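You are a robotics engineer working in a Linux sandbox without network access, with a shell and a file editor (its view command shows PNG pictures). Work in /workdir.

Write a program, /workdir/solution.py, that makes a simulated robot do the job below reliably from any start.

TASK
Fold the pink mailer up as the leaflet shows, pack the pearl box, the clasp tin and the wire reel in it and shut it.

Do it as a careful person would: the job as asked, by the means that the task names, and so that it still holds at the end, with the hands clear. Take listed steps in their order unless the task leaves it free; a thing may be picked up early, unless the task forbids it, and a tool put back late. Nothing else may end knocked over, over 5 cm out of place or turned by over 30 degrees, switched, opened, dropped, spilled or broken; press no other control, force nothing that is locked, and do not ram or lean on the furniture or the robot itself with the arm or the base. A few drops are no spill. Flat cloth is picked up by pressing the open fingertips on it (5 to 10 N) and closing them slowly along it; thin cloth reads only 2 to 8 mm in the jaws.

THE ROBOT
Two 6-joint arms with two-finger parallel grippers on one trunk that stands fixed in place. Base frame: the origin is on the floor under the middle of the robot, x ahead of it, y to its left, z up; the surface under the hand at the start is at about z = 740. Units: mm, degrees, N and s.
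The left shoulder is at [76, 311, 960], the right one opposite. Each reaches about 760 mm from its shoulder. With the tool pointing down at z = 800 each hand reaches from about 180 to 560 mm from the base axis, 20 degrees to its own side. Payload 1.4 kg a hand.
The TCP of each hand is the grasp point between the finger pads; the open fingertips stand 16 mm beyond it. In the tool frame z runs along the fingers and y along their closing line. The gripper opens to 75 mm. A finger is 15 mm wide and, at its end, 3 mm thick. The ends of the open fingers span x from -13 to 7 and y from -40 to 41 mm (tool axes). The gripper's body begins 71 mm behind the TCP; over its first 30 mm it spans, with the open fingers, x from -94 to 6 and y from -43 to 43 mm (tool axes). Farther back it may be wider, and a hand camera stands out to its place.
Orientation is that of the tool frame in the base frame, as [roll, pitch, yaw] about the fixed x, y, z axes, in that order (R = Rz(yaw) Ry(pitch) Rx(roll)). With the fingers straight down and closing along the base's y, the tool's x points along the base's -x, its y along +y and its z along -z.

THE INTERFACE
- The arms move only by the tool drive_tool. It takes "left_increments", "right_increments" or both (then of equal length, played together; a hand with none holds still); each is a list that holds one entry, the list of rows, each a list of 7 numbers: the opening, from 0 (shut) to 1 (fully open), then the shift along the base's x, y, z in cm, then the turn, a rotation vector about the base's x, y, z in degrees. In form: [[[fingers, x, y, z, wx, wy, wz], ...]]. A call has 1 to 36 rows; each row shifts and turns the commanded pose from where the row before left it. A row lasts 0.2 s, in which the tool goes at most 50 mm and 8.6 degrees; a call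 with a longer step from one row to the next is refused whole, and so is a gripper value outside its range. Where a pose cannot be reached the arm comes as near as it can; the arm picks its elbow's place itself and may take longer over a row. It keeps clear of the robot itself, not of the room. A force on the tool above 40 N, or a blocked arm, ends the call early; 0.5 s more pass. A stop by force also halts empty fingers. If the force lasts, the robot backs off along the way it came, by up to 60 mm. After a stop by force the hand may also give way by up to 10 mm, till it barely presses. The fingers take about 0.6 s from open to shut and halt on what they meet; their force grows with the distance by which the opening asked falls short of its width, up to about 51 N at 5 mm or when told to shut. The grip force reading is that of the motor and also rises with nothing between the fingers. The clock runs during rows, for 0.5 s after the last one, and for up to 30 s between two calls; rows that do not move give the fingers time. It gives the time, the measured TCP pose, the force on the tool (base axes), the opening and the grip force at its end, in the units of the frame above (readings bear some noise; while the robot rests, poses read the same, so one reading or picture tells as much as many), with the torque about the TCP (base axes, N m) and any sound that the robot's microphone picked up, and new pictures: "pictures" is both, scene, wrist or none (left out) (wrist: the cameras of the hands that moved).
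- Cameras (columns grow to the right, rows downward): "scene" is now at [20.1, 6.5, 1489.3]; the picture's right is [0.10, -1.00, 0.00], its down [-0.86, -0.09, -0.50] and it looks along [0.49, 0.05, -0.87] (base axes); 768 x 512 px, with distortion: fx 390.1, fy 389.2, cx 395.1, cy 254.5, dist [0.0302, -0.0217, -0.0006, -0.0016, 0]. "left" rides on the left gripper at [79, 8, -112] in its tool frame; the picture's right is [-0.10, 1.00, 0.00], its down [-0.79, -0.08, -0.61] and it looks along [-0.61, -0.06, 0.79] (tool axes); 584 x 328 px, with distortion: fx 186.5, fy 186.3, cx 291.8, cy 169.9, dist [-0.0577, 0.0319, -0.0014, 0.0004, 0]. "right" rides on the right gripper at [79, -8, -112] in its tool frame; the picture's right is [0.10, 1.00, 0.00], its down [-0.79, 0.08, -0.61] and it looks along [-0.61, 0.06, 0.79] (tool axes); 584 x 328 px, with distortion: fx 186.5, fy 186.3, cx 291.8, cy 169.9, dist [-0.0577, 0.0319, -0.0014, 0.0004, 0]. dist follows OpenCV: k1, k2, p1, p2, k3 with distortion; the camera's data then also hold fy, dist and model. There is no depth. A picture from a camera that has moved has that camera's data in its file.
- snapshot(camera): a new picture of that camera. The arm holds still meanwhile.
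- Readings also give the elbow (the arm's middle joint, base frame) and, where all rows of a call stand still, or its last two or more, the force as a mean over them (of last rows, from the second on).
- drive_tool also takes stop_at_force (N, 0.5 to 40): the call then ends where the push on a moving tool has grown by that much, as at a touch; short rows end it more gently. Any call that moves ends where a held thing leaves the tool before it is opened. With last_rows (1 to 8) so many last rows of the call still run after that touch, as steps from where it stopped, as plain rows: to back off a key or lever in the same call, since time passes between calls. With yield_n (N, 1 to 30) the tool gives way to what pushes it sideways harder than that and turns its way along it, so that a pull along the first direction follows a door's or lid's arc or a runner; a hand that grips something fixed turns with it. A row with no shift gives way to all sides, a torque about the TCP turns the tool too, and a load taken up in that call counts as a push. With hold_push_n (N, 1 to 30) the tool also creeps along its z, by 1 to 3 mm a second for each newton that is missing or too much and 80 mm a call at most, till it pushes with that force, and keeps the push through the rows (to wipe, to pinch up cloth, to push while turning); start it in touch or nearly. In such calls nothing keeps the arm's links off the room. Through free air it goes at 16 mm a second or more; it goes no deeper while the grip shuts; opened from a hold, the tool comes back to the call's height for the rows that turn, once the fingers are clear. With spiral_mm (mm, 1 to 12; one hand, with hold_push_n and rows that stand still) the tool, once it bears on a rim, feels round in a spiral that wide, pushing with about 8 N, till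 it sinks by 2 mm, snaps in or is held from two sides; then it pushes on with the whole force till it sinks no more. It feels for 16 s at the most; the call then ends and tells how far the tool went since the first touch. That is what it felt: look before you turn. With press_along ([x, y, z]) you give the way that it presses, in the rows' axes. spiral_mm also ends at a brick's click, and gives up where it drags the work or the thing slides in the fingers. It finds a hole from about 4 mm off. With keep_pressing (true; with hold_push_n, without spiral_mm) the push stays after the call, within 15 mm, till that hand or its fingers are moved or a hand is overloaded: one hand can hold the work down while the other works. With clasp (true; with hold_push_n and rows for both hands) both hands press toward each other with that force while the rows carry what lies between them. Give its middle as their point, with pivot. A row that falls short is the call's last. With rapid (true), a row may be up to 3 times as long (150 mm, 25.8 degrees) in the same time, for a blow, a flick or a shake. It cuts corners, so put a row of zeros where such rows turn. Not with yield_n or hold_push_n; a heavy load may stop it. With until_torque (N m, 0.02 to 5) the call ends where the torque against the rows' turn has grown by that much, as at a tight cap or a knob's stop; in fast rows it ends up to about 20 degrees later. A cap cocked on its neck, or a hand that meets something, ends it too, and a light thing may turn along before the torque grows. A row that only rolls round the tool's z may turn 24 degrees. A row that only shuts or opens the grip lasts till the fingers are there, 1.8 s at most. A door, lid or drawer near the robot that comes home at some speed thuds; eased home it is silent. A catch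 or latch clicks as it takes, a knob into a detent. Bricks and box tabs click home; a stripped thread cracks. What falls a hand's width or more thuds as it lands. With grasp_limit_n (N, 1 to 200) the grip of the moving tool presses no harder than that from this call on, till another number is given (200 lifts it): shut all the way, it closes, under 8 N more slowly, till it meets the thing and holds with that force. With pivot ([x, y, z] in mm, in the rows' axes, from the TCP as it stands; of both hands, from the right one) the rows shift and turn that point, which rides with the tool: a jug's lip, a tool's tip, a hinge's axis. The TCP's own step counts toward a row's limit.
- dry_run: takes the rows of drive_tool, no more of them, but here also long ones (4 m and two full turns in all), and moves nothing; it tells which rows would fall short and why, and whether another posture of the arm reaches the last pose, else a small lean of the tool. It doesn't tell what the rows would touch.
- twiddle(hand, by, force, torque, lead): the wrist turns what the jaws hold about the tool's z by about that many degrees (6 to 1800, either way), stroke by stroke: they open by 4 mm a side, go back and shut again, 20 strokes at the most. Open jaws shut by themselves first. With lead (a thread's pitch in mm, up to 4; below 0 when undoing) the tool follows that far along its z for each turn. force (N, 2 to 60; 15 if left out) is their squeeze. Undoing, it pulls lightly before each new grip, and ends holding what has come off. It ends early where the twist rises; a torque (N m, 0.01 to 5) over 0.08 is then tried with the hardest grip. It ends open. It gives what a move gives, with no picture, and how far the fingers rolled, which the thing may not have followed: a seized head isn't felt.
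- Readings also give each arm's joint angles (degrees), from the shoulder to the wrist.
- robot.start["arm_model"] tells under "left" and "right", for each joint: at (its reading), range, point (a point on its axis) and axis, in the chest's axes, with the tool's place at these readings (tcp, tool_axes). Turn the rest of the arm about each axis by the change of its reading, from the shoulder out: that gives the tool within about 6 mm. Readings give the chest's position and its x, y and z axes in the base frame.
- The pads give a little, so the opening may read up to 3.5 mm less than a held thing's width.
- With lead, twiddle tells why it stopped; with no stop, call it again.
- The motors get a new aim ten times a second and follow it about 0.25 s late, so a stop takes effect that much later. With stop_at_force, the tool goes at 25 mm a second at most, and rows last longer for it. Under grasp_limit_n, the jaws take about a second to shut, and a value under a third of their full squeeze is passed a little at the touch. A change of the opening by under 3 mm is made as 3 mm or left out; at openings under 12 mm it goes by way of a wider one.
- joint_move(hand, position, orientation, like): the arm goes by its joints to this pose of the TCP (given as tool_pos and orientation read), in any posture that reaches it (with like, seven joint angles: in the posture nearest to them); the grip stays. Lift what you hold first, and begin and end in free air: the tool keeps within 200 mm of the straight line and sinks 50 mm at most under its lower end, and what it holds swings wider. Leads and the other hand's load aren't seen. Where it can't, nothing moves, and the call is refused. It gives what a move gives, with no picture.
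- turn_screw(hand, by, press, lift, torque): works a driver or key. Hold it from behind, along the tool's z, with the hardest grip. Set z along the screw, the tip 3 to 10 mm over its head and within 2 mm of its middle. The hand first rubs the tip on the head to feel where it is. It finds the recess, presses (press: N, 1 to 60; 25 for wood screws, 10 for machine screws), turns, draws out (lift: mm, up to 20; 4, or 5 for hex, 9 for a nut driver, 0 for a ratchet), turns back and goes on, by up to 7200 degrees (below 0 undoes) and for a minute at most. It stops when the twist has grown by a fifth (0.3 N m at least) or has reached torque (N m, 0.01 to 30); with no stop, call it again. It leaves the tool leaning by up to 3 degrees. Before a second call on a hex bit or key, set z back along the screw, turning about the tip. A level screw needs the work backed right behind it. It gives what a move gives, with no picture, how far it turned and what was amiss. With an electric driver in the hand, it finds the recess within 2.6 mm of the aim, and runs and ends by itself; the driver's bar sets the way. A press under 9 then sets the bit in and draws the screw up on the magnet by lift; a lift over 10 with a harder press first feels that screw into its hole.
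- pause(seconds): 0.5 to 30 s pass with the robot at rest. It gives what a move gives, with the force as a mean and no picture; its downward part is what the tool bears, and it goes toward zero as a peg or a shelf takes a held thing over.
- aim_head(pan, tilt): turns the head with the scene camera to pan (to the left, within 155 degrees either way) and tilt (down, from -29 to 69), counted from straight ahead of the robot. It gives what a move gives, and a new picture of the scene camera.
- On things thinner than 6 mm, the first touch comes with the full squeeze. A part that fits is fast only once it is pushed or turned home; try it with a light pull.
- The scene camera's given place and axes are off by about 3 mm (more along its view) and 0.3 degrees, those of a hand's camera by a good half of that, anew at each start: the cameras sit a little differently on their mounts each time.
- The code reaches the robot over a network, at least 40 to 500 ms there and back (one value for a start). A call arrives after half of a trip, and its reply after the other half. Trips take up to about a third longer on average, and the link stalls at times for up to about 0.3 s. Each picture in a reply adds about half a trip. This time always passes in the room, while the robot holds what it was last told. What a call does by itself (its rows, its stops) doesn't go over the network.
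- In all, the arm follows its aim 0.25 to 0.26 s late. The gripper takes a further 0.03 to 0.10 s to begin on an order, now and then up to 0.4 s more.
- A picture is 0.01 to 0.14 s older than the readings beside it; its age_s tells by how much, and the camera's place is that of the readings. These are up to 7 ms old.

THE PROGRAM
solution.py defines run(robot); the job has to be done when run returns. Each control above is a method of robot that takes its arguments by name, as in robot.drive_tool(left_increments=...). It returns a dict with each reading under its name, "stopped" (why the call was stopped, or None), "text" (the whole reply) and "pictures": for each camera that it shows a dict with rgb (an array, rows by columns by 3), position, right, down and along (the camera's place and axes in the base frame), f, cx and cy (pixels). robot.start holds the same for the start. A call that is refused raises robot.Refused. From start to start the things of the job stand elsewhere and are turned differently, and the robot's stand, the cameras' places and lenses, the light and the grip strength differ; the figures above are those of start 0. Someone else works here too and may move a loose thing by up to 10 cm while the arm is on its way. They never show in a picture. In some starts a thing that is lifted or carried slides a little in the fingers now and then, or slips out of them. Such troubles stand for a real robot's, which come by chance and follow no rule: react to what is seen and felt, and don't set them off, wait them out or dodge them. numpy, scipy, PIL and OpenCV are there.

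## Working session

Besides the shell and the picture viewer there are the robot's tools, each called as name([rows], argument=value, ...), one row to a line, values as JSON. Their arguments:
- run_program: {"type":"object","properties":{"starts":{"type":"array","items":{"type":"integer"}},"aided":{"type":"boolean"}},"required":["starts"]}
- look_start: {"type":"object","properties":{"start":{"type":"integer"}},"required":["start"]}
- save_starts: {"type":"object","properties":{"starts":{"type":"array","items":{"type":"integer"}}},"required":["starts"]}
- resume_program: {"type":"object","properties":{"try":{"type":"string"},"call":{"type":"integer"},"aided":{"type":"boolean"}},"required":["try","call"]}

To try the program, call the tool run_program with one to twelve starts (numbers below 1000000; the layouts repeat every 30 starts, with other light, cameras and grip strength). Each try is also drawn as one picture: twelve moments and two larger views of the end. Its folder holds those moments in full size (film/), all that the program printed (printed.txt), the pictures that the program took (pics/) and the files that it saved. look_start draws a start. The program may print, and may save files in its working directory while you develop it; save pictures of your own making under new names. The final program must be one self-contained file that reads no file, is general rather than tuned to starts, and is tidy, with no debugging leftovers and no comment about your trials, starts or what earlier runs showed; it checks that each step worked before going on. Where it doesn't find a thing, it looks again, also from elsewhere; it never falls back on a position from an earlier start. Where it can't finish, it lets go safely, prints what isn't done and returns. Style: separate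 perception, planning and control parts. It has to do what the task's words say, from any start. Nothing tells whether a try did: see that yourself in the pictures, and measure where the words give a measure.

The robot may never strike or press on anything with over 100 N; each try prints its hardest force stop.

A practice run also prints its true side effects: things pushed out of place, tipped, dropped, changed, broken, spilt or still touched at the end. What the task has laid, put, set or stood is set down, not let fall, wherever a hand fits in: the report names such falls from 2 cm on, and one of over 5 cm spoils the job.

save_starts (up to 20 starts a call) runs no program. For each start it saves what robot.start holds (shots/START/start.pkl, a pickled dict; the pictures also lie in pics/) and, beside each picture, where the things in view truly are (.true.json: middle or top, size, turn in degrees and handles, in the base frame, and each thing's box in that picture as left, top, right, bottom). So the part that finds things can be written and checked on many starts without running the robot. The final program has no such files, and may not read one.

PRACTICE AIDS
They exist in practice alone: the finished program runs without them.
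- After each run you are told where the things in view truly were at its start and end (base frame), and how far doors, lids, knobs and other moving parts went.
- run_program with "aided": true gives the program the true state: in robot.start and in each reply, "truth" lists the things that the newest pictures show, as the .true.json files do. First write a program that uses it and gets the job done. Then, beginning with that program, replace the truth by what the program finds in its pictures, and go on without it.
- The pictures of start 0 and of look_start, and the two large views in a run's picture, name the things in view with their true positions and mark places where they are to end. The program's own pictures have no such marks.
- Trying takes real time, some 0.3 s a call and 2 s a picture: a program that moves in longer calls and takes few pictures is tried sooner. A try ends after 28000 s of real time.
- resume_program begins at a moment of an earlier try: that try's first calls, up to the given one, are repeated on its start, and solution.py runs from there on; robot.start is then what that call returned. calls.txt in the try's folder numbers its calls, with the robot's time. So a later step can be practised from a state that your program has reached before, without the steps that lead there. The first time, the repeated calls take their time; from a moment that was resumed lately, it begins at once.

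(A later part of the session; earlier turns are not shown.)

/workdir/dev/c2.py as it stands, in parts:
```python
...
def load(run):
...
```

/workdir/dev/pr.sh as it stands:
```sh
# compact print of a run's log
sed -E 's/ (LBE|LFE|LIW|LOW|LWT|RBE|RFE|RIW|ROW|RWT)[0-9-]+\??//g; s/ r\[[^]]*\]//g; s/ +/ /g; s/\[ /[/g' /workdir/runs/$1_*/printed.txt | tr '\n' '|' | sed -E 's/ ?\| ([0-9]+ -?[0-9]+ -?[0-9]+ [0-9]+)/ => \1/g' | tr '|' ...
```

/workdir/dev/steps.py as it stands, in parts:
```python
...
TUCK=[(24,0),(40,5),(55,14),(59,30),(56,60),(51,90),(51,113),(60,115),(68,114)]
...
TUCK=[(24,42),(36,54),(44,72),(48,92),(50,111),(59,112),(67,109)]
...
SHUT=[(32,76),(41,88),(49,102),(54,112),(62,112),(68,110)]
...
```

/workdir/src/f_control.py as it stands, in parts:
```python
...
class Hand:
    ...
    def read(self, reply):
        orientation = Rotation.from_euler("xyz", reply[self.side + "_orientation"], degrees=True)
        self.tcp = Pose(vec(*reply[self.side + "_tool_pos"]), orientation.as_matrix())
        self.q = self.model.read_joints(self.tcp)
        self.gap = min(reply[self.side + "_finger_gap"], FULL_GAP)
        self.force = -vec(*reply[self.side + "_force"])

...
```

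resume_program(try="080_start8", call=470, aided=true)

```text
start 8: the program ran to its end; ended at 908 s after 38 calls; force stops 0; side effects: none; picture: runs/081_start8/film.png
truly, at the start (base frame, mm): pink mailer middle [394.0, -21.0, 741.0], turned -88.0 degrees; pearl box middle [666.0, 266.0, 748.0], turned 91.0 degrees; pink mailer inside top [398.0, -21.0, 743.0], turned -88.0 degrees; clasp tin middle [423.0, 296.0, 748.0], turned 148.0 degrees; wire reel middle [491.0, -398.0, 748.0], turned 29.0 degrees; pink mailer right wall top middle [400.0, -186.0, 741.0], turned to 0.0 degrees (shut 90.0, open 0.0); pink mailer right outer wall middle [399.0, -151.0, 741.0], turned to -0.0 degrees (shut 90.0, open 0.0); pink mailer right front ear middle [312.0, -144.0, 741.0], turned to -0.0 degrees (shut 90.0, open 0.0); pink mailer right inner wall middle [402.0, -220.0, 741.0], turned to 0.0 degrees (shut 90.0, open 0.0); pink mailer left front ear middle [303.0, 95.0, 741.0], turned to -0.0 degrees (shut 90.0, open 0.0); pink mailer left outer wall middle [389.0, 109.0, 741.0], turned to -0.0 degrees (shut 90.0, open 0.0); pink mailer left wall top middle [387.0, 144.0, 741.0], turned to 0.0 degrees (shut 90.0, open 0.0); pink mailer right back ear middle [485.0, -138.0, 741.0], turned to 0.0 degrees (shut 90.0, open 0.0); pink mailer left inner wall middle [386.0, 178.0, 741.0], turned to 0.0 degrees (shut 90.0, open 0.0); pink mailer front wall middle [306.0, -25.0, 741.0], turned to 0.0 degrees (shut 90.0, open 0.0); pink mailer left back ear middle [476.0, 102.0, 741.0], turned to 0.0 degrees (shut 90.0, open 0.0)
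truly, at the end (base frame, mm): pink mailer right wall top middle [436.0, -92.0, 805.0], turned to 80.7 degrees (shut 90.0, open 0.0); pink mailer left wall top middle [432.0, 99.0, 805.0], turned to 81.2 degrees (shut 90.0, open 0.0); pink mailer right outer wall middle [436.0, -95.0, 773.0], turned to 89.6 degrees (shut 90.0, open 0.0); pink mailer left front ear middle [400.0, 98.0, 772.0], turned to 89.5 degrees (shut 90.0, open 0.0); pink mailer right lid wing middle [437.0, -84.0, 779.0], turned to 89.0 degrees (shut 90.0, open 0.0); pink mailer right inner wall middle [436.0, -88.0, 775.0], turned to 98.6 degrees (shut 90.0, open 0.0); pink mailer left outer wall middle [432.0, 102.0, 773.0], turned to 89.6 degrees (shut 90.0, open 0.0); pink mailer left lid wing middle [433.0, 91.0, 779.0], turned to 89.0 degrees (shut 90.0, open 0.0); pink mailer left inner wall middle [432.0, 95.0, 775.0], turned to 98.1 degrees (shut 90.0, open 0.0); pink mailer lid middle [434.0, 4.0, 802.0], turned to 91.2 degrees (shut 90.0, open 0.0); pink mailer front wall middle [377.0, 2.0, 773.0], turned to 89.2 degrees (shut 90.0, open 0.0); pink mailer tuck flap middle [380.0, 2.0, 772.0], turned to 88.4 degrees (shut 90.0, open 0.0); pink mailer back wall middle [490.0, 5.0, 773.0], turned to 91.2 degrees (shut 90.0, open 0.0)
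truly, parts that move: pink mailer right wall top turns from 90 (shut) to 0 (open) degrees: 0 at the start, 0 to 80.7 on the way, 80.7 at the end; pink mailer right outer wall turns from 90 (shut) to 0 (open) degrees: -0 at the start, -0 to 89.6 on the way, 89.6 at the end; pink mailer right front ear turns from 90 (shut) to 0 (open) degrees: -0 at the start, -0 to -0 on the way, -0 at the end; pink mailer right inner wall turns from 90 (shut) to 0 (open) degrees: 0 at the start, 0 to 98.6 on the way, 98.6 at the end; pink mailer left front ear turns from 90 (shut) to 0 (open) degrees: -0 at the start, -0 to 89.5 on the way, 89.5 at the end; pink mailer left outer wall turns from 90 (shut) to 0 (open) degrees: -0 at the start, -0 to 89.6 on the way, 89.6 at the end; pink mailer left wall top turns from 90 (shut) to 0 (open) degrees: 0 at the start, 0 to 81.2 on the way, 81.2 at the end; pink mailer right back ear turns from 90 (shut) to 0 (open) degrees: 0 at the start, 0 to 0 on the way, 0 at the end
? RIW99 RLW87 ROW90 RWT81 tuck89
482 48 94: r [ 11.1 -15.1 111.8] e[ 0.1 -2.1  3.6] r[-1.1  0.5 -0. ] F[-1.1 -1.6 -4.4] g68.4 
      430 1 -89 0 BW91? FW90 LBE90? LFE90 LIW98 LLW88 LOW90? LWT81 lid42 RBE90? RFE90? RIW99 RLW88 ROW90 RWT81 tuck96
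484 50 106: r [ 11.3 -16.7 105.5] e[ 0.3 -5.7  2.3] r[-1.8  0.2 -0. ] F[-0.2 -1.6 -5.7] g60.7 
      429 1 -89 0 BW91? FW90 LBE90? LFE90 LIW98 LLW88 LOW90? LWT81 lid46 RBE90? RFE90? RIW99 RLW88 ROW90 RWT81 tuck105
486 51 120: r [ 11.6 -15.2 100.9] e[ 0.6 -8.1  0.7] r[-2.6  0.3  0. ] F[-1.4  3.2 -6.2] g51.3 
      427 2 -89 0 BW91? FW90 LBE90? LFE90 LIW98 LLW88 LOW90? LWT81 lid49 RBE90? RFE90? RIW99 RLW88 ROW90 RWT81 tuck118
488 59 120: r [ 11.8 -20.   91.2] e[ 0.8 -8.5  0.4] r[-2.7  0.   0.1] F[-1.6  4.1 -7. ] g51.3 
      427 2 -89 0 BW91? FW90 LBE90? LFE90 LIW98 LLW88 LOW90? LWT81 lid57 RBE90? RFE90? RIW99 RLW88 ROW90 RWT81 tuck118
490 66 117: r [ 11.3 -22.   80.9] e[ 0.3 -6.8 -1.1] r[-2.3 -0.  -0.1] F[ 0.3  2.7 -6.8] g54.8 
      428 2 -89 0 BW91? FW90 LBE90? LFE90 LIW98 LLW88 LOW90 LWT81 lid65 RBE90? RFE90? RIW99 RLW88 ROW90 RWT81 tuck115
492 off: r [ 11.  -16.2 137.7] e[ 0.  -1.   0.7] r[-0.2  0.1  0.3] F[0.1 0.6 2.2] g68.6 
      434 4 -89 0 BW91? FW90 LBE90? LFE90 LIW98 LLW88 LOW90 LWT81 lid63 RBE90? RFE90? RIW99 RLW88 ROW90 RWT81 tuck105
CKPT in 493
496 press 72: r [  1.1 -27.2 105.3] e[1.1 0.1 4.9] r[0.3 0.1 0.4] F[-0.2  0.5 -2.3] g0.0 
      434 4 -89 0 BW91? FW90 LBE90? LFE90 LIW98 LLW88 LOW90 LWT81 lid65 RBE90? RFE90? RIW99 RLW88 ROW90 RWT81 tuck105
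498 press 82: r [  0.8 -34.6  83.2] e[ 0.8 -2.9 -1.7] r[-0.4 -0.1  0.4] F[ 1.4 -2.  -4.1] g0.0 
      434 4 -89 0 BW91? FW90 LBE90? LFE90 LIW98 LLW89 LOW90 LWT81 lid79 RBE90? RFE90? RIW99 RLW89 ROW90 RWT81 tuck99
500 press 92: r [  2.6 -35.4  62.9] e[ 2.6 -2.1 -6.1] r[-0.9 -0.2  0. ] F[-1.2  3.2 -5.2] g0.0 
      434 4 -89 0 BW91? FW89 LBE90? LFE90 LIW98 LLW89 LOW90 LWT81 lid91 RBE90? RFE90? RIW99 RLW89 ROW90 RWT81 tuck88
502 press 92: r [  0.6 -36.5  62.9] e[ 0.6 -3.2 -6.1] r[-0.7 -0.2  0.4] F[  0.9  -0.5 -11.2] g0.0 
      434 4 -89 0 BW91? FW89 LBE90? LFE90 LIW98 LLW89 LOW90 LWT81 lid91 RBE90? RFE90? RIW99 RLW89 ROW90 RWT81 tuck88
505 off: r [ -0.3 -33.7 122.4] e[-0.3 -0.5  0.2] r[-0.1  0.   0.1] F[0.8 0.1 0.9] g0.0 
      434 4 -89 0 BW91? FW89 LBE90? LFE90 LIW98 LLW89 LOW90 LWT81 lid91 RBE90? RFE90? RIW99 RLW89 ROW90 RWT81 tuck88
508 end: 
      434 4 -89 0 BW91 FW89 LBE90? LFE90 LIW98 LLW89 LOW90 LWT81 lid91 RBE90? RFE90? RIW99 RLW89 ROW90 RWT81 tuck88
```

```bash
cd /workdir; sh dev/pr.sh 081 200 | head -12
```

```text
476 ready: r [10.3 -6.1 151.8] e[-0.7 -0.1 -1.4] F[0.4 -1.8 0. ] g74.1 => 431 1 -89 0 BW91? FW90 LLW86 lid32 RLW87 tuck66
478 a: r [10.7 -9.3 132.3] e[-0.3 -1. -0.6] F[-0.2 -0.5 -1.4] g74.1 => 431 1 -89 0 BW91? FW90 LLW87 lid35 RLW87 tuck79
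480 44 86: r [11.8 -13.4 118.2] e[0.8 -2.3 1.1] F[-1.2 0. -0.5] g74.4 => 431 1 -89 0 BW91? FW90 LLW87 lid37 RLW87 tuck89
482 48 94: r [11.1 -15.1 111.8] e[0.1 -2.1 3.6] F[-1.1 -1.6 -4.4] g68.4 => 430 1 -89 0 BW91? FW90 LLW88 lid42 RLW88 tuck96
484 50 106: r [11.3 -16.7 105.5] e[0.3 -5.7 2.3] F[-0.2 -1.6 -5.7] g60.7 => 429 1 -89 0 BW91? FW90 LLW88 lid46 RLW88 tuck105
486 51 120: r [11.6 -15.2 100.9] e[0.6 -8.1 0.7] F[-1.4 3.2 -6.2] g51.3 => 427 2 -89 0 BW91? FW90 LLW88 lid49 RLW88 tuck118
488 59 120: r [11.8 -20. 91.2] e[0.8 -8.5 0.4] F[-1.6 4.1 -7. ] g51.3 => 427 2 -89 0 BW91? FW90 LLW88 lid57 RLW88 tuck118
490 66 117: r [11.3 -22. 80.9] e[0.3 -6.8 -1.1] F[0.3 2.7 -6.8] g54.8 => 428 2 -89 0 BW91? FW90 LLW88 lid65 RLW88 tuck115
492 off: r [11. -16.2 137.7] e[0. -1. 0.7] F[0.1 0.6 2.2] g68.6 => 434 4 -89 0 BW91? FW90 LLW88 lid63 RLW88 tuck105
CKPT in 493
496 press 72: r [1.1 -27.2 105.3] e[1.1 0.1 4.9] F[-0.2 0.5 -2.3] g0.0 => 434 4 -89 0 BW91? FW90 LLW88 lid65 RLW88 tuck105
498 press 82: r [0.8 -34.6 83.2] e[0.8 -2.9 -1.7] F[1.4 -2. -4.1] g0.0 => 434 4 -89 0 BW91? FW90 LLW89 lid79 RLW89 tuck99
```

View /workdir/runs/081_start8/film.png

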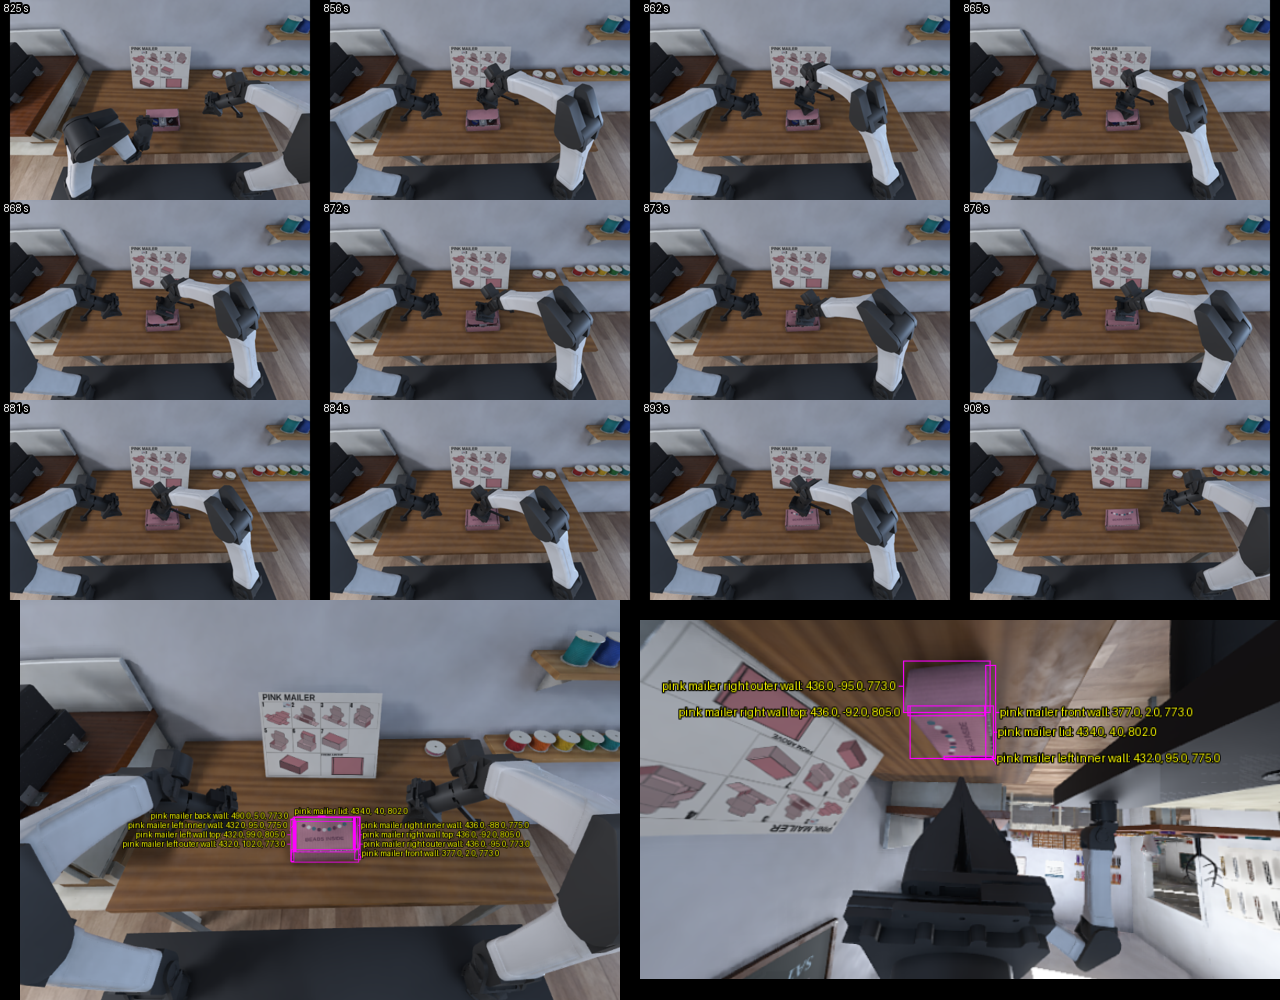

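```bash
cd /workdir; cp -r dev dev_081; python3 - <<'EOF'
import pickle
L=pickle.load(open('runs/081_start8/log.pkl','rb'))
for e in L:
    t=e['r']['text']
    odd=[x for x in t.split('\n') if not x.startswith(('left_','right_','chest','head','time_s','left joints','right joints','stops so far'))]
    if odd and e['call']!='snapshot': print(e['n'],odd)
print(L[-2]['r']['text']); print(L[-2]['r'].keys())
EOF
# keep only the last definition of each name
python3 - <<'EOF'
import ast
src=open('/workdir/dev/steps.py').read(); t=ast.parse(src); L=src.split('\n'); last={}
for n in t.body:
    name=n.name if isinstance(n,ast.FunctionDef) else n.targets[0].id
    last[name]=(n.lineno,'\n'.join(L[n.lineno-1:n.end_lineno]))
drop='pinch_lift ratchet edge_goal pinch3 back_wall backstop tuck_goal TUCK tuck tuck_grip stop_goal lid_goal wall_grip take_wall leave_wall bend_goal top_holder bend wing_push lid_push tuck_force tuck_push SHUT uncurl crease_wings push_wings shut fold_wing_goal fold_wing tuck_in_goal tuck_in paddle_goal paddles fork_goal forks wings pull'.split()
open('/workdir/dev/steps.py','w').write('\n'.join(v for k,(ln,v) in sorted(last.items(),key=lambda kv:kv[1][0]) if k not in drop)+'\n')
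EOF
wc dev/steps.py; grep -n "^def wing_goal" dev/steps.py
```

```text
time_s: 907.3
left_tool_pos: [372.2, 209.9, 948.2]
left_orientation: [176.5, 47.0, 101.9]
left_force: [0.2, -0.4, 0.3]
left_mean force: [0.26, 0.01, -0.17]
left_wrist_torque: [0.0, -0.04, 0.01]
left_finger_gap: 0.0
left_gripper_force: 43.9
left_joint angles: [0.5, -0.8, 0.0, 118.3, 45.0, 45.6, -68.9]
left_elbow: [76.0, 300.0, 1224.1]
right_tool_pos: [383.0, -205.8, 946.3]
right_orientation: [-177.7, 45.5, -103.7]
right_force: [1.2, 0.3, -0.2]
right_mean force: [0.7, 0.08, 0.2]
right_wrist_torque: [-0.02, 0.05, -0.01]
right_finger_gap: 0.0
right_gripper_force: 42.3
right_joint angles: [2.0, 1.7, 0.0, 115.8, 44.3, 47.5, -66.1]
right_elbow: [88.0, -299.0, 1223.9]
chest position: [0.0, -0.2, 960.1]
chest axes: [[1.0, 0.0, 0.0], [0.0, 1.0, 0.0], [0.0, 0.0, 1.0]]
head pan, tilt: [-0.8, 52.3]
dict_keys(['stopped', 'text', 'time_s', 'left_tool_pos', 'left_orientation', 'left_force', 'left_mean force', 'left_wrist_torque', 'left_finger_gap', 'left_gripper_force', 'left_joint angles', 'left_elbow', 'right_tool_pos', 'right_orientation', 'right_force', 'right_mean force', 'right_wrist_torque', 'right_finger_gap', 'right_gripper_force', 'right_joint angles', 'right_elbow', 'chest position', 'chest axes', 'head pan, tilt', 'truth', 'pictures'])
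  351  1132 25808 dev/steps.py
239:def wing_goal(h,b,lid,phi=58,d=22,a=66,gap=0,back=0,down=0):
```

```bash
cd /workdir; sed -n 1,238p dev/steps.py
```

```text
STARTS= {8: [394.0, -21.0], 27: [449.0, -20.0], 15: [456.0, -76.0]}
def slant(h,azimuth,elevation,roll=0):
    s=SIGN[h]; z=vec(-s*sin(azimuth)*cos(elevation),cos(azimuth)*cos(elevation),-sin(elevation))
    side=vec(-s*cos(azimuth),-sin(azimuth),0); below=vec(s*sin(azimuth)*sin(elevation),-cos(azimuth)*sin(elevation),-cos(elevation))
    return tool_axes(z,below*cos(roll)+side*sin(roll))
def pressing(R,press,most=0.2):
    z=R[:,2]; hor=vec(z[0],z[1],0)/max(-z[2],0.1); n=np.linalg.norm(hor)
    return press*(hor*min(1,most/max(n,1e-6))-EZ)
def G(p,R,gap=0,force=(0,0,0),contact=(0,0,0)): return Goal(Pose(vec(*p),R),gap,vec(*force),vec(*contact))
def hold(x,h,at,R,press=16,gap=0,up=90):
    P=Pose(vec(*at,3),R)
    x.travel(**{h:Goal(P.shifted(-R[:,2]*up+EZ*30),gap)}); x.move(**{h:[Goal(P.shifted(-R[:,2]*up*0.3+EZ*6),gap),Goal(P.shifted(EZ*6),gap)]}); x.m.settle(h,tolerance=2)
    x.move(**{h:[Goal(P.shifted(-EZ),gap),Goal(P,gap,pressing(R,press,0.1))]},speed=80,keep_trim=True); x.show('hold',h)
def unhold(x,h,up=90):
    P=x.tip(h); g=x.goal(h).gap; x.move(**{h:[Goal(P,g),Goal(P.shifted(EZ*8),g),Goal(P.shifted(-P.R[:,2]*up+EZ*30),g)]},speed=100)
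def behind(name,ang,point,R,rest=0,lift=4.5,gap=0,lean=0):
    pan=PANELS[name]; P=Mailer(None).folded(ang).placements()[name]; a=ang[name]
    width=np.ptp(pan.outline@pan.axis); r=(vec(*point,0)-pan.crease)@pan.outward
    f=0.026*width*max(0,a-max(rest,0.52*a))/r
    return Goal(Pose(P.apply(vec(*point,-lift)),R),gap,P.R[:,2]*f+P.R@pan.outward*f*np.tan(np.radians(lean)))
def pinch2(x,h,edge,out,length,R0,angles,press=17,grip=8,off=0,tilt=3,inward=3,wait=3,trace=False):
    gap=min(75,length+off+8); mid=edge-out*(length+off-gap/2); axis=np.cross(out,EZ)
    P=Pose(mid,R0).turned(axis*-tilt,mid)
    s=np.sign(P.R[:,1]@-out); B=vec(0,s*gap/2,0); side=pressing(R0,press,0.15)
    x.travel(**{h:Goal(P.shifted(EZ*60),gap)})
    x.move(**{h:Goal(P.shifted(EZ*7),gap)}); x.m.settle(h)
    x.move(**{h:[Goal(P,gap,contact=B),Goal(P,gap,side,B*0.6)]},speed=60,keep_trim=True)
    piv=Pose(x.tip(h).p,P.R).apply(B); piv[2]=2
    def at(a,f,g,share=1):
        Q=Pose(piv,turn(axis*a)@P.R); b=vec(0,s*g/2,0); return Goal(Pose(Q.apply(-b),Q.R),0,(side-out*inward)*f/press,b*share)
    x.move(**{h:at(0,press,length+off,0.6)},keep_trim=True,rest=5,grasp_limit_n=grip); g=x.m[h].gap+2
    if trace:
        x.see(h); x.show('shut',h)
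        for a in angles:
            x.move(**{h:at(a,press,g)},keep_trim=True,speed=70,pictures='wrist'); x.show(f'{a:.0f} grip {x.spy.log[-1]["r"][h+"_gripper_force"]}',h)
            if x.m[h].gap<g-15: break
        x.spy.pause(seconds=wait)
    else: x.move(**{h:[at(a,press,g) for a in angles]},keep_trim=True,speed=70,rest=wait*5)
    print('pinch',g-2,x.m[h].gap,x.m[h].force)
    gap=min(75,x.m[h].gap+12); a=angles[-1]*0.7; Q=at(a,4,g).pose
    x.move(**{h:[at(a,4,g),Goal(Q.shifted(EZ*2),gap),Goal(Q.shifted(EZ*5),gap),Goal(Q.shifted(-Q.R[:,2]*30+EZ*10),gap),Goal(Pose(mid+EZ*75,R0),gap)]},keep_trim=True,speed=80)
def bp(r,f,X,az,el,F=0):
    return G((X,56.5+r*cos(f),1.5+r*sin(f)),slant(RIGHT,az,el,90),0,(0,-F*sin(f),F*cos(f)))
def drag(x,h,at,target,press=9,gap=75,roll=None,speed=70,el=80):
    """target: (cx,cy,yaw) world"""
    T=Pose(vec(target[0],target[1],740),turn(EZ*target[2])); M=x.M
    d=wrap(target[2]-np.degrees(np.arctan2(M.R[1,0],M.R[0,0])))
    a=M.apply(vec(*at,3)); b=T.apply(vec(*at,3))
    def g(s,f=press,dz=0):
        R=turn(EZ*d*(s-0.5))@tool_axes(-EZ,-EX); R=turn(EZ*(roll or 0))@R
        return Goal(Pose(a+(b-a)*s+EZ*dz,R),gap,-EZ*f)
    x.m.travel({h:g(0,0,70)}); x.m.move({h:[g(0,0,6)]}); x.m.settle(h,tolerance=2)
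    x.m.move({h:[g(0,0,-1),g(0)]},speed=60,keep_trim=True)
    p0=x.m[h].tip
    x.m.move({h:[g(s) for s in np.linspace(0,1,6)[1:]]},speed=speed,keep_trim=True)
    p1=x.m[h].tip
    print('drag',d,'hand moved',p1.p-p0.p,turn_vector(p1.R@p0.R.T),'want',b-a,'F',x.m[h].force)
    x.m.move({h:[Goal(p1,gap),Goal(p1.shifted(EZ*10),gap),Goal(p1.shifted(EZ*70),gap)]},speed=80)
GRIPS=[vec(s*a,b,3) for s in (-1,1) for a,b in ((120,-88),(120,88),(130,0),(110,185))]
def yaw_of(M): return np.degrees(np.arctan2(M.R[1,0],M.R[0,0]))
def station(x,y,yaw): return Pose(vec(x,y,740),turn(EZ*yaw))
def between(M,T,s,c=vec(0,50,0)):
    R=turn(EZ*s*wrap(yaw_of(T)-yaw_of(M)))@M.R
    return Pose(M.apply(c)*(1-s)+s*T.apply(c)-R@c,R)
def upright(h,p,el):
    d=unit((p-vec(60,-300*SIGN[h],0))*vec(1,1,0)); return tool_axes(d*cos(el)-EZ*sin(el),-d)
def ease(model,P):
    q=model.joints(P); pts=model.chain(q)[0]
    return min(model.margin(P),q[2]-40,(P.apply(vec(76,0,-127))[0]-180)/3,(pts[4][0]-180)/3)
def plan_shove(models,M,T,edge,skip=()):
    for share in (1,0.8,0.65,0.5,0.4,0.3,0.2):
        path=[between(M,T,s*share) for s in np.linspace(0,1,6)]; opts={h:{} for h in SIDES}
        for h in SIDES:
            for i,g in enumerate(GRIPS):
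                if i in skip: continue
                pts=np.array([P.apply(g) for P in path])
                if pts[:,0].min()<max(edge+45,285): continue
                for el in (88,80,72,64):
                    R=upright(h,pts.mean(0),el)
                    if min(ease(models[h],Pose(p,R)) for p in pts)>12: opts[h][i]=(pts,R,el); break
        best=None
        for i,(a,Ra,ea) in opts[LEFT].items():
            for j,(b,Rb,eb) in opts[RIGHT].items():
                if (a[:,1]-b[:,1]).min()<170: continue
                sc=min(ea,eb)+0.1*min(np.linalg.norm(a[0]-b[0]),300)
                if best is None or sc>best[0]: best=(sc,share,{LEFT:(a,Ra),RIGHT:(b,Rb)},(i,j,ea,eb))
        if best: return best
def shove(x,T,edge=190,press=5,mu=0.7,skip=()):
    b=plan_shove({h:x.m[h].model for h in SIDES},x.M,T,edge,skip); P=b[2]
    def G2(h,k,dz=0,f=0,drag=0):
        pts,R=P[h]; d=pts[min(k+1,5)]-pts[max(k-1,0)]
        return Goal(Pose(pts[k]+EZ*dz,R),0,f*(drag*d/max(np.linalg.norm(d),3)-EZ))
    x.m.travel({h:G2(h,0,70) for h in SIDES}); x.m.move({h:[G2(h,0,6)] for h in SIDES}); x.m.settle(*SIDES,tolerance=2)
    x.m.move({h:[G2(h,0,-1),G2(h,0,0,press),G2(h,0,0,press,mu)]+[G2(h,k,0,press,mu) for k in range(1,6)] for h in SIDES},speed=70,keep_trim=True)
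    print('shove',b[1],b[3],'want',between(x.M,T,b[1]).p[:2],round(yaw_of(between(x.M,T,b[1]))),*[f'{h[0]} e{x.m[h].tip.p-x.m[h].goal.pose.p} F{x.m[h].force}' for h in SIDES])
    E={h:Pose(x.m[h].tip.p,P[h][1]) for h in SIDES}
    x.m.move({h:[Goal(E[h],0,-EZ*press),Goal(E[h].shifted(EZ*5)),Goal(E[h].shifted(EZ*70))] for h in SIDES},speed=80)
def back_goal(a,rest=56,r=69,X=70,lean=8):
    T=(40,62,90,102,120,135,150)
    az=np.interp(a,T,(86,90,96,98,104,106,106)); el=np.interp(a,T,(21,21,23,26,32,38,42))
    n=vec(0,-sin(a),cos(a)); u=vec(0,cos(a),sin(a))
    M=4.94*max(0,a-max(rest,0.55*(a-12)))+25*cos(a)*(a>rest)+18*max(0,a-140)
    return G(vec(X,56.5,1.5)+u*r-n*4.5,slant(RIGHT,az,el,90),0,(n-u*np.tan(np.radians(lean)))*M/r)
def hold_path(x,h,way,R,press=16,gap=0):
    P=Pose(vec(*way[-1],3),R)
    x.travel(**{h:Goal(Pose(vec(*way[0]),R),gap)}); x.move(**{h:[Goal(Pose(vec(*p),R),gap) for p in way[1:-1]]+[Goal(P.shifted(EZ*6),gap)]}); x.m.settle(h,tolerance=2)
    x.move(**{h:[Goal(P.shifted(-EZ),gap),Goal(P,gap,pressing(R,press,0.1))]},speed=80,keep_trim=True); x.show('hold',h)
def unhold_path(x,h,way):
    P=x.tip(h); g=x.goal(h).gap; x.move(**{h:[Goal(P,g),Goal(P.shifted(EZ*8),g)]+[Goal(Pose(vec(*p),P.R),g) for p in way[-2::-1]]},speed=100)
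LIFT=[(133,10,108,70,27,0.5),(133,20,108,72,20,0.8),(133,20,106,74,11,0.8),(125,20,72,76,11,0.9),(100,28,70,80,13,1.4),(76,38,70,84,16,2.3),(56,52,70,87,19,3.4),(54,70,70,92,22,4),(54,88,70,96,25,4.3)]
def back_wall1(x,trace=True):
    h=RIGHT; way=[(10,-25,80),(10,-10)]
    hold_path(x,LEFT,way,slant(LEFT,25,58,-70),press=15)
    g=bp(133,3.3,160,70,30)
    x.travel(right=Goal(g.pose.shifted(EZ*60))); x.move(right=g); x.m.settle(h)
    x.move(right=bp(133,3.3,108,70,30,0.3),speed=40,keep_trim=True)
    if trace:
        x.see(); x.show('under',h)
        for w in LIFT: x.move(right=bp(*w),speed=60); x.see(); x.show(str(w),h)
        x.spy.pause(seconds=3)
    else: x.move(right=[bp(*w) for w in LIFT],speed=60,rest=15)
    g=bp(54,32,72,86,21)
    x.move(right=[bp(54,70,70,92,22,1.5),bp(54,50,70,88,20,0),g,Goal(g.pose.shifted(EX*100+EZ*15))],speed=80); x.see(); x.show('off',h)
    unhold_path(x,LEFT,way)
def back_wall2(x,rest,top=150,trace=True):
    h=RIGHT; way=[(0,-14,80),(0,-14)]
    hold_path(x,LEFT,way,slant(LEFT,0,35,-90),press=15)
    g=back_goal(rest-15,r=54)
    x.travel(right=Goal(g.pose.shifted(EX*100+EZ*15))); x.move(right=g); x.m.settle(h,tolerance=2)
    for seq in ((rest,62,75,90),(102,112,122),(135,143,top)):
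        x.move(right=[back_goal(a,rest,r=54) for a in seq],speed=60)
        if trace: x.see(); x.show(f'{seq[-1]}',h)
    x.m.settle(h); x.spy.pause(seconds=8); x.see(); x.show('held',h,LEFT)
    g=back_goal(75,88,r=54)
    x.move(right=[back_goal(a,88,r=54) for a in (135,120,105,90)]+[g,Goal(g.pose.shifted(EX*100+EZ*15))],speed=80); x.see(); x.show('off',h)
    unhold_path(x,LEFT,way)
def ear_goal(h,end,b,R,rest=0,r=40,z=22,wall=88,extra=0):
    n=f'{h} {end} ear'; F=Mailer(None).folded({end+' wall':wall,n:b}).placements()[n]
    p=F.apply(vec(SIGN[h]*(95+r),END_SIGN[end]*(56.5+z),-5-extra))
    M=1.56*max(0,b-max(rest,0.6*(b-6)))
    return Goal(Pose(p,R),0,F.R[:,2]*M/r)
def holder(h,X,Y,az,el,roll,press=15,gap=0,z=3):
    R=slant(h,az,el,roll); return Goal(Pose(vec(-SIGN[h]*X,Y,z),R),gap,pressing(R,press,0.1))
def press_on(x,h,g,way):
    way=[vec(-SIGN[h]*a,b,c) for a,b,c in way]
    x.travel(**{h:Goal(g.pose.shifted(way[0]),g.gap)}); x.move(**{h:[Goal(g.pose.shifted(w),g.gap) for w in way[1:]+[EZ*6]]}); x.m.settle(h,tolerance=2)
    x.move(**{h:[Goal(g.pose.shifted(-EZ),g.gap),g]},speed=80,keep_trim=True); x.show('hold',h); x.held=(h,g,way)
def let_go(x):
    h,g,way=x.held; P=Pose(x.tip(h).p,g.pose.R)
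    x.move(**{h:[Goal(P,g.gap),Goal(P.shifted(EZ*8),g.gap)]+[Goal(g.pose.shifted(w),g.gap) for w in way[::-1]]},speed=100)
def wall_moment(a,rest): return 4.94*max(0,a-max(rest,0.6*(a-12)))+25*max(0,a-137)
def front_goal(a,rest=15,X0=28,r=50,S=(75,64,-20),E=(50,32,-75)):
    W='front wall'; P=Mailer(None).folded({W:a}).placements()[W]; M=wall_moment(a,rest)
    R=slant(RIGHT,*(vec(*S)+(vec(*E)-S)*np.clip((a-45)/105,0,1)))
    if a<65:
        p=P.apply(vec(X0,-119.5,-1.5))+R[:,2]*14-EY*5.5; p[2]=max(p[2],7); F=EY*M/(63*sin(a)); c=(0,0,-14)
    else:
        p=P.apply(vec(X0,-56.5-r,-5)); F=P.R[:,2]*M/r; c=(0,0,0)
    return G(p,R,0,F-EX*0.25*F[1],c)
def front_wall(x,top=152,trace=True):
    h=RIGHT; press_on(x,LEFT,holder(LEFT,-78,25,77,51,-25),[(-40,-25,110),(-5,-5,50)]); fg=lambda a,**k: front_goal(a,X0=-28,**k)
    g=fg(15); s=Goal(g.pose.shifted(-EY*16))
    x.travel(right=Goal(s.pose.shifted(EZ*70))); x.move(right=s); x.m.settle(h,tolerance=2)
    for seq in ((20,30,45),(60,75,90),(105,120,135),(143,top)):
        push(x,[fg(a) for a in seq],speed=60)
        if trace: x.see(); x.show(f'{seq[-1]}',h)
    x.m.settle(h); x.spy.pause(seconds=6); x.see(); x.show('held',h,LEFT)
    g=fg(80,rest=90)
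    push(x,[fg(a,rest=88) for a in (135,120,105,90)]+[Goal(g.pose.shifted(-EY*15)),Goal(g.pose.shifted(vec(40,-25,60)))],speed=80); x.see(); x.show('off',h)
    park(x,RIGHT); let_go(x)
def push(x,goals,share=0.8,**kw):
    h,g,_=x.held
    def brace(p):
        side=p.force*vec(1,1,0); down=max(0,-p.force[2]); n=np.linalg.norm(side)
        return replace(g,force=g.force*max(0.65,1-down/30)-share*side*max(0,n-0.35*down)/max(n,1e-6))
    x.move(**{OTHER[h]:goals,h:[brace(p) for p in goals]},**kw)
def ear_step(h,end,b,rest=0,wall=86,extra=0,E=None):
    a,c=np.array(E or EAR[end]); T=(0,45,90,120,152)
    g=ear_goal(h,end,b,slant(h,*(a+(c-a)*np.clip(b/152,0,1))),rest,r=43,z=np.interp(b,T,(10,15,24,17,10)),wall=wall,extra=extra)
    if not rest: g.force=g.force+EZ*np.interp(b,T,(0,0.4,0,-1.2,-1.8))
    return g
EAR={'back':((88,36,60),(12,42,10)),'front':((35,42,-15),(88,46,5))}
def ears(x,h,top=152,trace=True,ends=('back','front')):
    press_on(x,OTHER[h],holder(OTHER[h],-58,-9,14,62,12),[(-10,-30,110),(0,-5,50)]); s=SIGN[h]
    for end in ends:
        w=x.spy.ang[end+' wall']; e=END_SIGN[end]
        g=ear_step(h,end,-32,wall=w); out=Goal(g.pose.shifted(vec(s*50,0,60)))
        x.travel(**{h:out}); x.move(**{h:[Goal(g.pose.shifted(vec(s*25,0,8))),g]}); x.m.settle(h,tolerance=2)
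        for seq in ((0,20,45),(70,90),(110,130),(140,top)):
            push(x,[ear_step(h,end,b,wall=w) for b in seq],speed=60)
            if trace: x.see(); x.show(f'{end} {seq[-1]}',h)
        x.m.settle(h,ignore=EZ); x.spy.pause(seconds=4); x.see(); x.show('held',h)
        g=ear_step(h,end,70,90,wall=w)
        push(x,[ear_step(h,end,b,90,wall=w) for b in (130,110,90)]+[g,Goal(g.pose.shifted(vec(s*70,-20,50)))],speed=80); x.see(); x.show('off',h)
    park(x,h); let_go(x)
def hem_angles(h,a,t): return {h+' outer wall':a,h+' wall top':max(0,(t-18*max(0,1-t/70))/2),h+' inner wall':t-max(0,(t-18*max(0,1-t/70))/2)}
def hem_goal(h,a,t,rho,gap,el,lean,F,Y0=-8,az=90):
    s=SIGN[h]; P=Mailer(None).folded(hem_angles(h,a,t)).placements()[h+' inner wall']
    R=turn(EX*lean)@slant(h,az,el,90); up=R[:,1]*np.sign(R[:,1]@vec(-s*sin(el),0,cos(el)))
    p=P.apply(vec(s*(168.1+rho),Y0,-1.5-3*max(0,1-(a+t-el-40)/50)*0))
    return G(p-up*gap/2,R,gap,(s*F[0],0,F[1]))
def nudge_goal(h,end,a,O=None):
    P=Mailer(None).folded({end+' wall':a}).placements()[end+' wall']
    R=slant(h,*(O or {'back':(84,36,0),'front':(35,48,-10)}[end])); X,r={'back':(112,125),'front':(70,45)}[end]
    return Goal(Pose(P.apply(vec(SIGN[h]*X,END_SIGN[end]*(56.5+r),-5)),R),0,P.R[:,2]*(40/r if a>85 else 0))
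def nudge(x,h):
    s=SIGN[h]
    for end in ('back','front'):
        g=nudge_goal(h,end,52); out=Goal(g.pose.shifted(vec(s*70,-15,25) if end=='back' else vec(s*20,-10,60)))
        x.travel(**{h:out}); x.move(**{h:g}); x.m.settle(h,tolerance=2)
        push(x,[nudge_goal(h,end,a) for a in (70,94)],speed=50); x.m.settle(h); x.see(); x.show('nudge',h)
        g=nudge_goal(h,end,80); push(x,[g,Goal(g.pose.shifted(vec(s*90,0,20) if end=='back' else vec(s*20,-10,60)))]+([Goal(g.pose.shifted(vec(s*120,-90,20)))] if end=='back' else []))
HEM=[(8,24,45,0,30,0,(0,0.4)),(30,37,45,0,28,0,(-0.5,0.2)),(50,44,45,0,24,4,(-0.8,0)),(55,48,45,30,22,6,(-0.8,0)),(60,54,45,60,20,8,(-1,-0.3)),(70,75,45,60,32,18,(-1.2,-1)),
     (78,100,47,56,60,30,(-1.2,-1.5)),(85,125,50,50,81,30,(-1.5,-2)),(89,150,50,36,89,30,(-2,-2.5))]
def wing_point(h,b,r=40,along=62,lift=5,bw=87,lid=0):
    P=Mailer(None).folded({'back wall':bw,'lid':lid,h+' lid wing':b}).placements()[h+' lid wing']
    return P.apply(vec(SIGN[h]*(87+r),119.5+along,lift)),P.R[:,2]
def flatten(x,h):
    R=slant(h,35,40,0); g=lambda b: G(wing_point(h,b)[0],R)
    x.travel(**{h:Goal(g(45).pose.shifted(-R[:,2]*50))}); x.move(**{h:[g(45),g(15),g(-18)]},speed=60); x.m.settle(h,tolerance=2); x.see(); x.show('flat',h)
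    x.move(**{h:[g(20),Goal(g(20).pose.shifted(-R[:,2]*70))]})
def side(x,h,trace=True,fix=True):
    press_on(x,OTHER[h],holder(OTHER[h],-58,-9,14,62,12),[(-10,-30,110),(0,-5,50)]); s=SIGN[h]; R=slant(h,78,30,90)
    if fix: nudge(x,h)
    else: flatten(x,h)
    x.travel(**{h:G((s*255,-8,70),R)}); x.move(**{h:G((s*245,-8,8),R)}); x.m.settle(h)
    x.move(**{h:G((s*217,-8,8),R)},speed=40,keep_trim=True)
    push(x,[hem_goal(h,*w,az=np.interp(w[4],(30,70),(78,90))) for w in HEM]+[hem_goal(h,90,166,48,22,90,30,(-1,-2))],speed=50); x.see(); x.show('166',h)
    g=hem_goal(h,90,180,45,10,90,30,(0,0)); push(x,[replace(g,gap=20)],speed=50)
    x.m.set_gap({h:0},limit=200); x.see(); x.show('pinch',h)
    x.m.set_gap({h:30}); x.move(**{h:Goal(g.pose.shifted(-g.pose.R[:,2]*70),30)})
    R=slant(h,40,70,0)
    x.move(**{h:[G((s*94,-5,85),R),G((s*94,-5,71),R)]}); x.m.settle(h,tolerance=2)
    x.move(**{h:[G((s*94,-5,66),R),Goal(Pose(vec(s*94,-5,66),R),0,pressing(R,14,0.1))]},speed=50,keep_trim=True)
    x.move(**{h:[G((s*94,-5,68),R),G((s*94,-5,110),R)]}); x.see(); x.show('off',h)
    park(x,h); let_go(x)
TRAY={'back wall':88,'front wall':88,**{f'{h} {n}':v for h in SIDES for n,v in (('back ear',90),('front ear',90),('outer wall',90),('wall top',81),('inner wall',98))}}
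def lid_angles(lid,wing=88,tuck=0): return {**TRAY,'lid':lid,'tuck':tuck,'left lid wing':wing,'right lid wing':wing}
```

```bash
cd /workdir; cat dev/cam.py dev/flat.py; for f in 3 6 7; do echo "## c$f"; cat dev/c$f.py; done; cat dev/lay.py; python3 dev/lay.py; grep -l "back_wall1\|shove(\|ears(\|side(" dev/e*.py | tr '\n' ' '
```

```text
import json,pickle,numpy as np,cv2
def proj(p,P):
    d=np.asarray(P,float)-np.array(p['position']); x=d@p['right'];y=d@p['down'];z=d@p['along']
    z=np.where(z<1,np.nan,z)
    x=x/z;y=y/z;k1,k2,p1,p2,k3=p['dist'];r=x*x+y*y;f=1+k1*r+k2*r*r+k3*r**3
    f=np.where(r>4.5,np.nan,f)
    return np.stack([p['f']*(x*f+2*p1*x*y+p2*(r+2*x*x))+p['cx'],p['fy']*(y*f+p1*(r+2*y*y)+2*p2*x*y)+p['cy']],-1)
def ray(p,uv):
    K=np.array([[p['f'],0,p['cx']],[0,p['fy'],p['cy']],[0,0,1]])
    n=cv2.undistortPoints(np.array(uv,float).reshape(-1,1,2),K,np.array(p['dist'])).reshape(-1,2)
    return n[:,:1]*p['right']+n[:,1:]*p['down']+p['along']
def onz(p,uv,z):
    d=ray(p,uv); return p['position']+d*((z-p['position'][2])/d[:,2:])
def ortho(p,z=740,xr=(50,950),yr=(-750,750),S=0.5):
    X,Y=np.meshgrid(np.arange(xr[1],xr[0],-1/S),np.arange(yr[1],yr[0],-1/S),indexing='ij')
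    uv=np.nan_to_num(proj(p,np.stack([X,Y,0*X+z],-1)),nan=-10).astype(np.float32)
    return cv2.remap(p['rgb'],uv[...,0],uv[...,1],cv2.INTER_LINEAR)
from scipy.optimize import least_squares
from scipy.ndimage import map_coordinates
def mag(im):
    f=np.log(im.astype(np.float32)+4); return f[...,0]+f[...,2]-2*f[...,1]
def outline(step=4):
    pts=[];nr=[]
    for n,(_,_,_,P) in PANELS.items():
        for a,b in zip(P,np.roll(P,-1,0)):
            L=np.linalg.norm(b-a); k=max(1,int(L/step)); t=(b-a)/L; o=np.array([t[1],-t[0]])
            for s in (np.arange(k)+.5)/k:
                p=a+(b-a)*s
                if not any(cv2.pointPolygonTest(Q[3].astype(np.float32),tuple(map(float,p+o*d)),False)>0 for Q in PANELS.values() for d in (2,4)): pts.append(p);nr.append(o)
    return np.array(pts),np.array(nr)
OP,ON=outline()
def moved(p,x,c):
    Q=rv(x[3:]); q=dict(p)
    for k in ('right','down','along'): q[k]=Q@p[k]
    q['position']=c+Q@(p['position']-c)+x[:3]; return q
def fitcam(p,M,c,draw=None):
    P=M.c+np.c_[OP,np.full(len(OP),3.)]@M.R.T; N=np.c_[ON,0*ON[:,0]]@M.R.T
    im=cv2.GaussianBlur(p['rgb'].astype(np.float32),(0,0),0.6); g=mag(cv2.GaussianBlur(p['rgb'].astype(np.float32),(0,0),1.2)); x=np.zeros(6)
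    for rng in (25,15,8,4,3,3):
        q=moved(p,x,c); u=proj(q,P); n=proj(q,P+N*.5)-u; T=proj(q,P+np.cross(N,[0,0,1])*.5)-u
        T/=np.linalg.norm(T,axis=1)[:,None]; n=np.c_[T[:,1],-T[:,0]]*np.sign(n[:,0]*T[:,1]-n[:,1]*T[:,0])[:,None]
        ok=np.nonzero((u[:,0]>5)&(u[:,0]<g.shape[1]-5)&(u[:,1]>5)&(u[:,1]<g.shape[0]-5))[0]
        s=np.arange(-rng-5,rng+5.01,.5); U=u[ok,None]+n[ok,None]*s[None,:,None]
        G=map_coordinates(g,[U[...,1],U[...,0]],order=1,mode='nearest')
        C=np.stack([map_coordinates(im[...,k],[U[...,1],U[...,0]],order=1,mode='nearest') for k in range(3)],-1)
        I=[];D=[]
        for j in range(len(ok)):
            cr=np.nonzero((G[j,9:-10]>0.2)&(G[j,10:-9]<=0.2))[0]+9
            if not len(cr): continue
            k=cr[np.argmin(abs(s[cr]))]
            a=C[j,k-9:k-5].mean(0);b=C[j,k+6:k+10].mean(0)
            if b[0]<1.2*b[2] or G[j,k-9:k-5].mean()<0.28: continue
            w=((C[j,k-6:k+7]-b)@(a-b))/((a-b)@(a-b)); d=np.abs(C[j,k-6:k+7]-a).sum(1)/np.abs(a-b).sum()
            e=np.nonzero(d>0.5)[0]
            if not len(e) or e[0]==0: continue
            e=e[0]; I.append(ok[j]); D.append(s[k-6+e-1]+.5*(0.5-d[e-1])/(d[e]-d[e-1]))
        I=np.array(I);Y=u[I]+n[I]*np.array(D)[:,None]
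        f=lambda x: np.r_[np.nan_to_num(((proj(moved(p,x,c),P[I])-Y)*n[I]).sum(1)),x/[10,10,10,5,5,5]]
        x=least_squares(f,x,loss='cauchy',f_scale=max(.5,rng/8)).x
    r=f(x)[:-6]
    return x,len(I),np.median(abs(r)),moved(p,x,c)
## c3
exec(''.join(open('/workdir/dev/'+f).read()+'\n' for f in ('lib0.py','kin.py')))
from scipy.optimize import least_squares
np.set_printoptions(precision=2,suppress=True,linewidth=220)
ALL=pickle.load(open('/workdir/dev/cal.pkl','rb'))
def chain(h,q):
    s=1 if h=='right' else -1
    B=np.array([60,-300*s,960.]); R=_r([0,0,1],s*q[0]); S=B+R@[20,0,0]; ay=R[:,1]
    R=R@_r([0,1,0],q[1]); E=S+R@[0,0,264]
    R=R@_r([0,1,0],q[2]); W=E+R@[-60,0,245]
    R=R@_r([0,1,0],q[3]); P=W+R@[0,0,74]; a5=s*R[:,0]
    R=R@_r([1,0,0],s*(q[4]-90))@_r([0,0,1],s*q[5])
    return [B,S,E,W,P,P],[s*np.array([0,0,1.]),ay,ay,ay,a5,s*R[:,2]],P+R@[44.2,0,166.2],R
def grav(h,q):
    O,A,T,R=chain(h,q)
    m=[(1.2,(O[1]+O[2])/2,1),(0.9,(O[2]+O[3])/2,2),(0.45,(O[3]+O[4])/2,3),(1.0,O[4]+R@[10,0,60],5)]
    return np.array([sum(np.cross(c-O[j],[0,0,-9.81*w])@A[j] for w,c,k in m if k>=j)/1000 for j in range(6)])
def jac(h,q):
    O,A,T,R=chain(h,q); T=T+16*R[:,2]
    return np.array([np.r_[np.cross(a,T-o)*np.pi/180,a] for o,a in zip(O,A)]).T,R,T
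def feats(h,d,use):
    J,R,T=jac(h,d['q']); g=grav(h,d['q']); c=[J]
    Z=np.zeros((3,3)); sk=lambda v: np.array([[0,-v[2],v[1]],[v[2],0,-v[0]],[-v[1],v[0],0]])
    if 'm' in use: c+=[np.r_[R,Z],np.r_[Z,R][:,:2]]
    if 'w' in use: c+=[np.r_[np.eye(3),Z],np.r_[np.cross([0,0,1],T-d['Mc'])*np.pi/180,[0,0,1]][:,None]]
    if 'b' in use: c+=[np.array([np.r_[np.cross(a,T-chain(h,d['q'])[0][0])*np.pi/180,a] for a in np.eye(3)[:2]]).T]
    if 'h' in use: c+=[np.array([np.r_[np.cross(a,T-chain(h,d['q'])[0][k])*np.pi/180,a] for k,a in ((k,np.cross(chain(h,d['q'])[1][1],u)) for k in (1,2,3) for u in ([0,0,1],np.cross(chain(h,d['q'])[1][1],[0,0,1])))]).T]
    if 'g' in use: c+=[(J*g)[:,1:5]]
    if 's' in use: c+=[(J*np.tanh(g/0.03))[:,3:6]]
    if 'd' in use: c+=[J*np.sign(d['q']-d['qprev'])]
    if 'k' in use: c+=[J*(d['q']-[0,30,90,60,90,0])/60]
    return np.hstack(c)
if __name__=='__main__':
  W=np.array([1,1,1,3,3,3.])
  for use in ('mwb','mwbg','mwbgs','mwbgsd','mwbgsdk'):
    print('==',use)
    for (run,h),D in ALL.items():
        x0=np.zeros(6)
        for it in range(2):
            A=[];y=[]
            for d in D:
                p,R,_=fk(h,d['q']+x0); y.append(np.r_[d['c']-p-16*R[:,2],rvec(d['Rt']@R.T)]*W); A.append(feats(h,dict(d,q=d['q']+x0,qprev=d['qprev']+x0),use)*W[:,None])
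            A=np.vstack(A);y=np.hstack(y); x=np.linalg.solve(A.T@A+0.02*np.eye(A.shape[1]),A.T@y); x0=x0+x[:6]*(it==0)
        print((y-A@x).reshape(-1,6).std(0)/W, x[15:] if len(use)>2 else x[6:])
## c6
exec(open('/workdir/dev/c3.py').read().split("if __name__")[0])
for run in ('012_start8','012_start15'):
  L=pickle.load(open(f'runs/{run}/log.pkl','rb'))
  for i,l in enumerate(L):
    r=l['r']
    for h in SIDES:
        q=ik(h,r[h+'_tool_pos'],rpy(r[h+'_orientation'])); qc=ik(h,l['p'][h],l['R'][h])
        if abs(q-qc).max()>2: print(run,i,h,l['tag'],q,qc,r['time_s'],[x for x in r['text'].split('\n') if not x.startswith(('left','right','chest','head'))])
## c7
exec(''.join(open('/workdir/src/'+f).read() for f in ('a_geom.py','b_arm.py')))
import pickle
np.set_printoptions(precision=2,suppress=True,linewidth=220)
ALL=pickle.load(open('/workdir/dev/cal.pkl','rb')); out={}
for (run,h),D in ALL.items():
    m=ArmModel(h)
    def res(e):
        o=[]
        for d in D:
            t=m.tip(d['q'],e)@TCP_TO_TIP.inverse()@Pose(e[11:14]+[0,0,16]); o.append(np.r_[t.p-d['c'],4*turn_vector(t.R@d['Rt'].T)])
        return np.r_[np.ravel(o),e/m.ERROR_SPREAD]
    e=least_squares(res,np.zeros(16)).x; print(run,h,e,res(e)[:-16].reshape(-1,6).std(0)); out.setdefault(int(run.split('start')[1]),{})[h]=[round(float(v),2) for v in e]
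open('/workdir/dev/calib.txt','w').write(repr(out))
exec(open('/workdir/dev/clear.py').read())
import json,glob,pickle
LAY={}
for s in range(30):
    f=glob.glob(f'/workdir/shots/{s}/pics/*scene*.true.json')[0]; t=json.load(open(f)); t=t['things'] if isinstance(t,dict) else t
    LAY[s]={x['name']:x for x in t}
dev/e17.py dev/e20.py dev/e21.py dev/e22.py dev/e23.py dev/e24.py dev/e25.py dev/e27.py 
```

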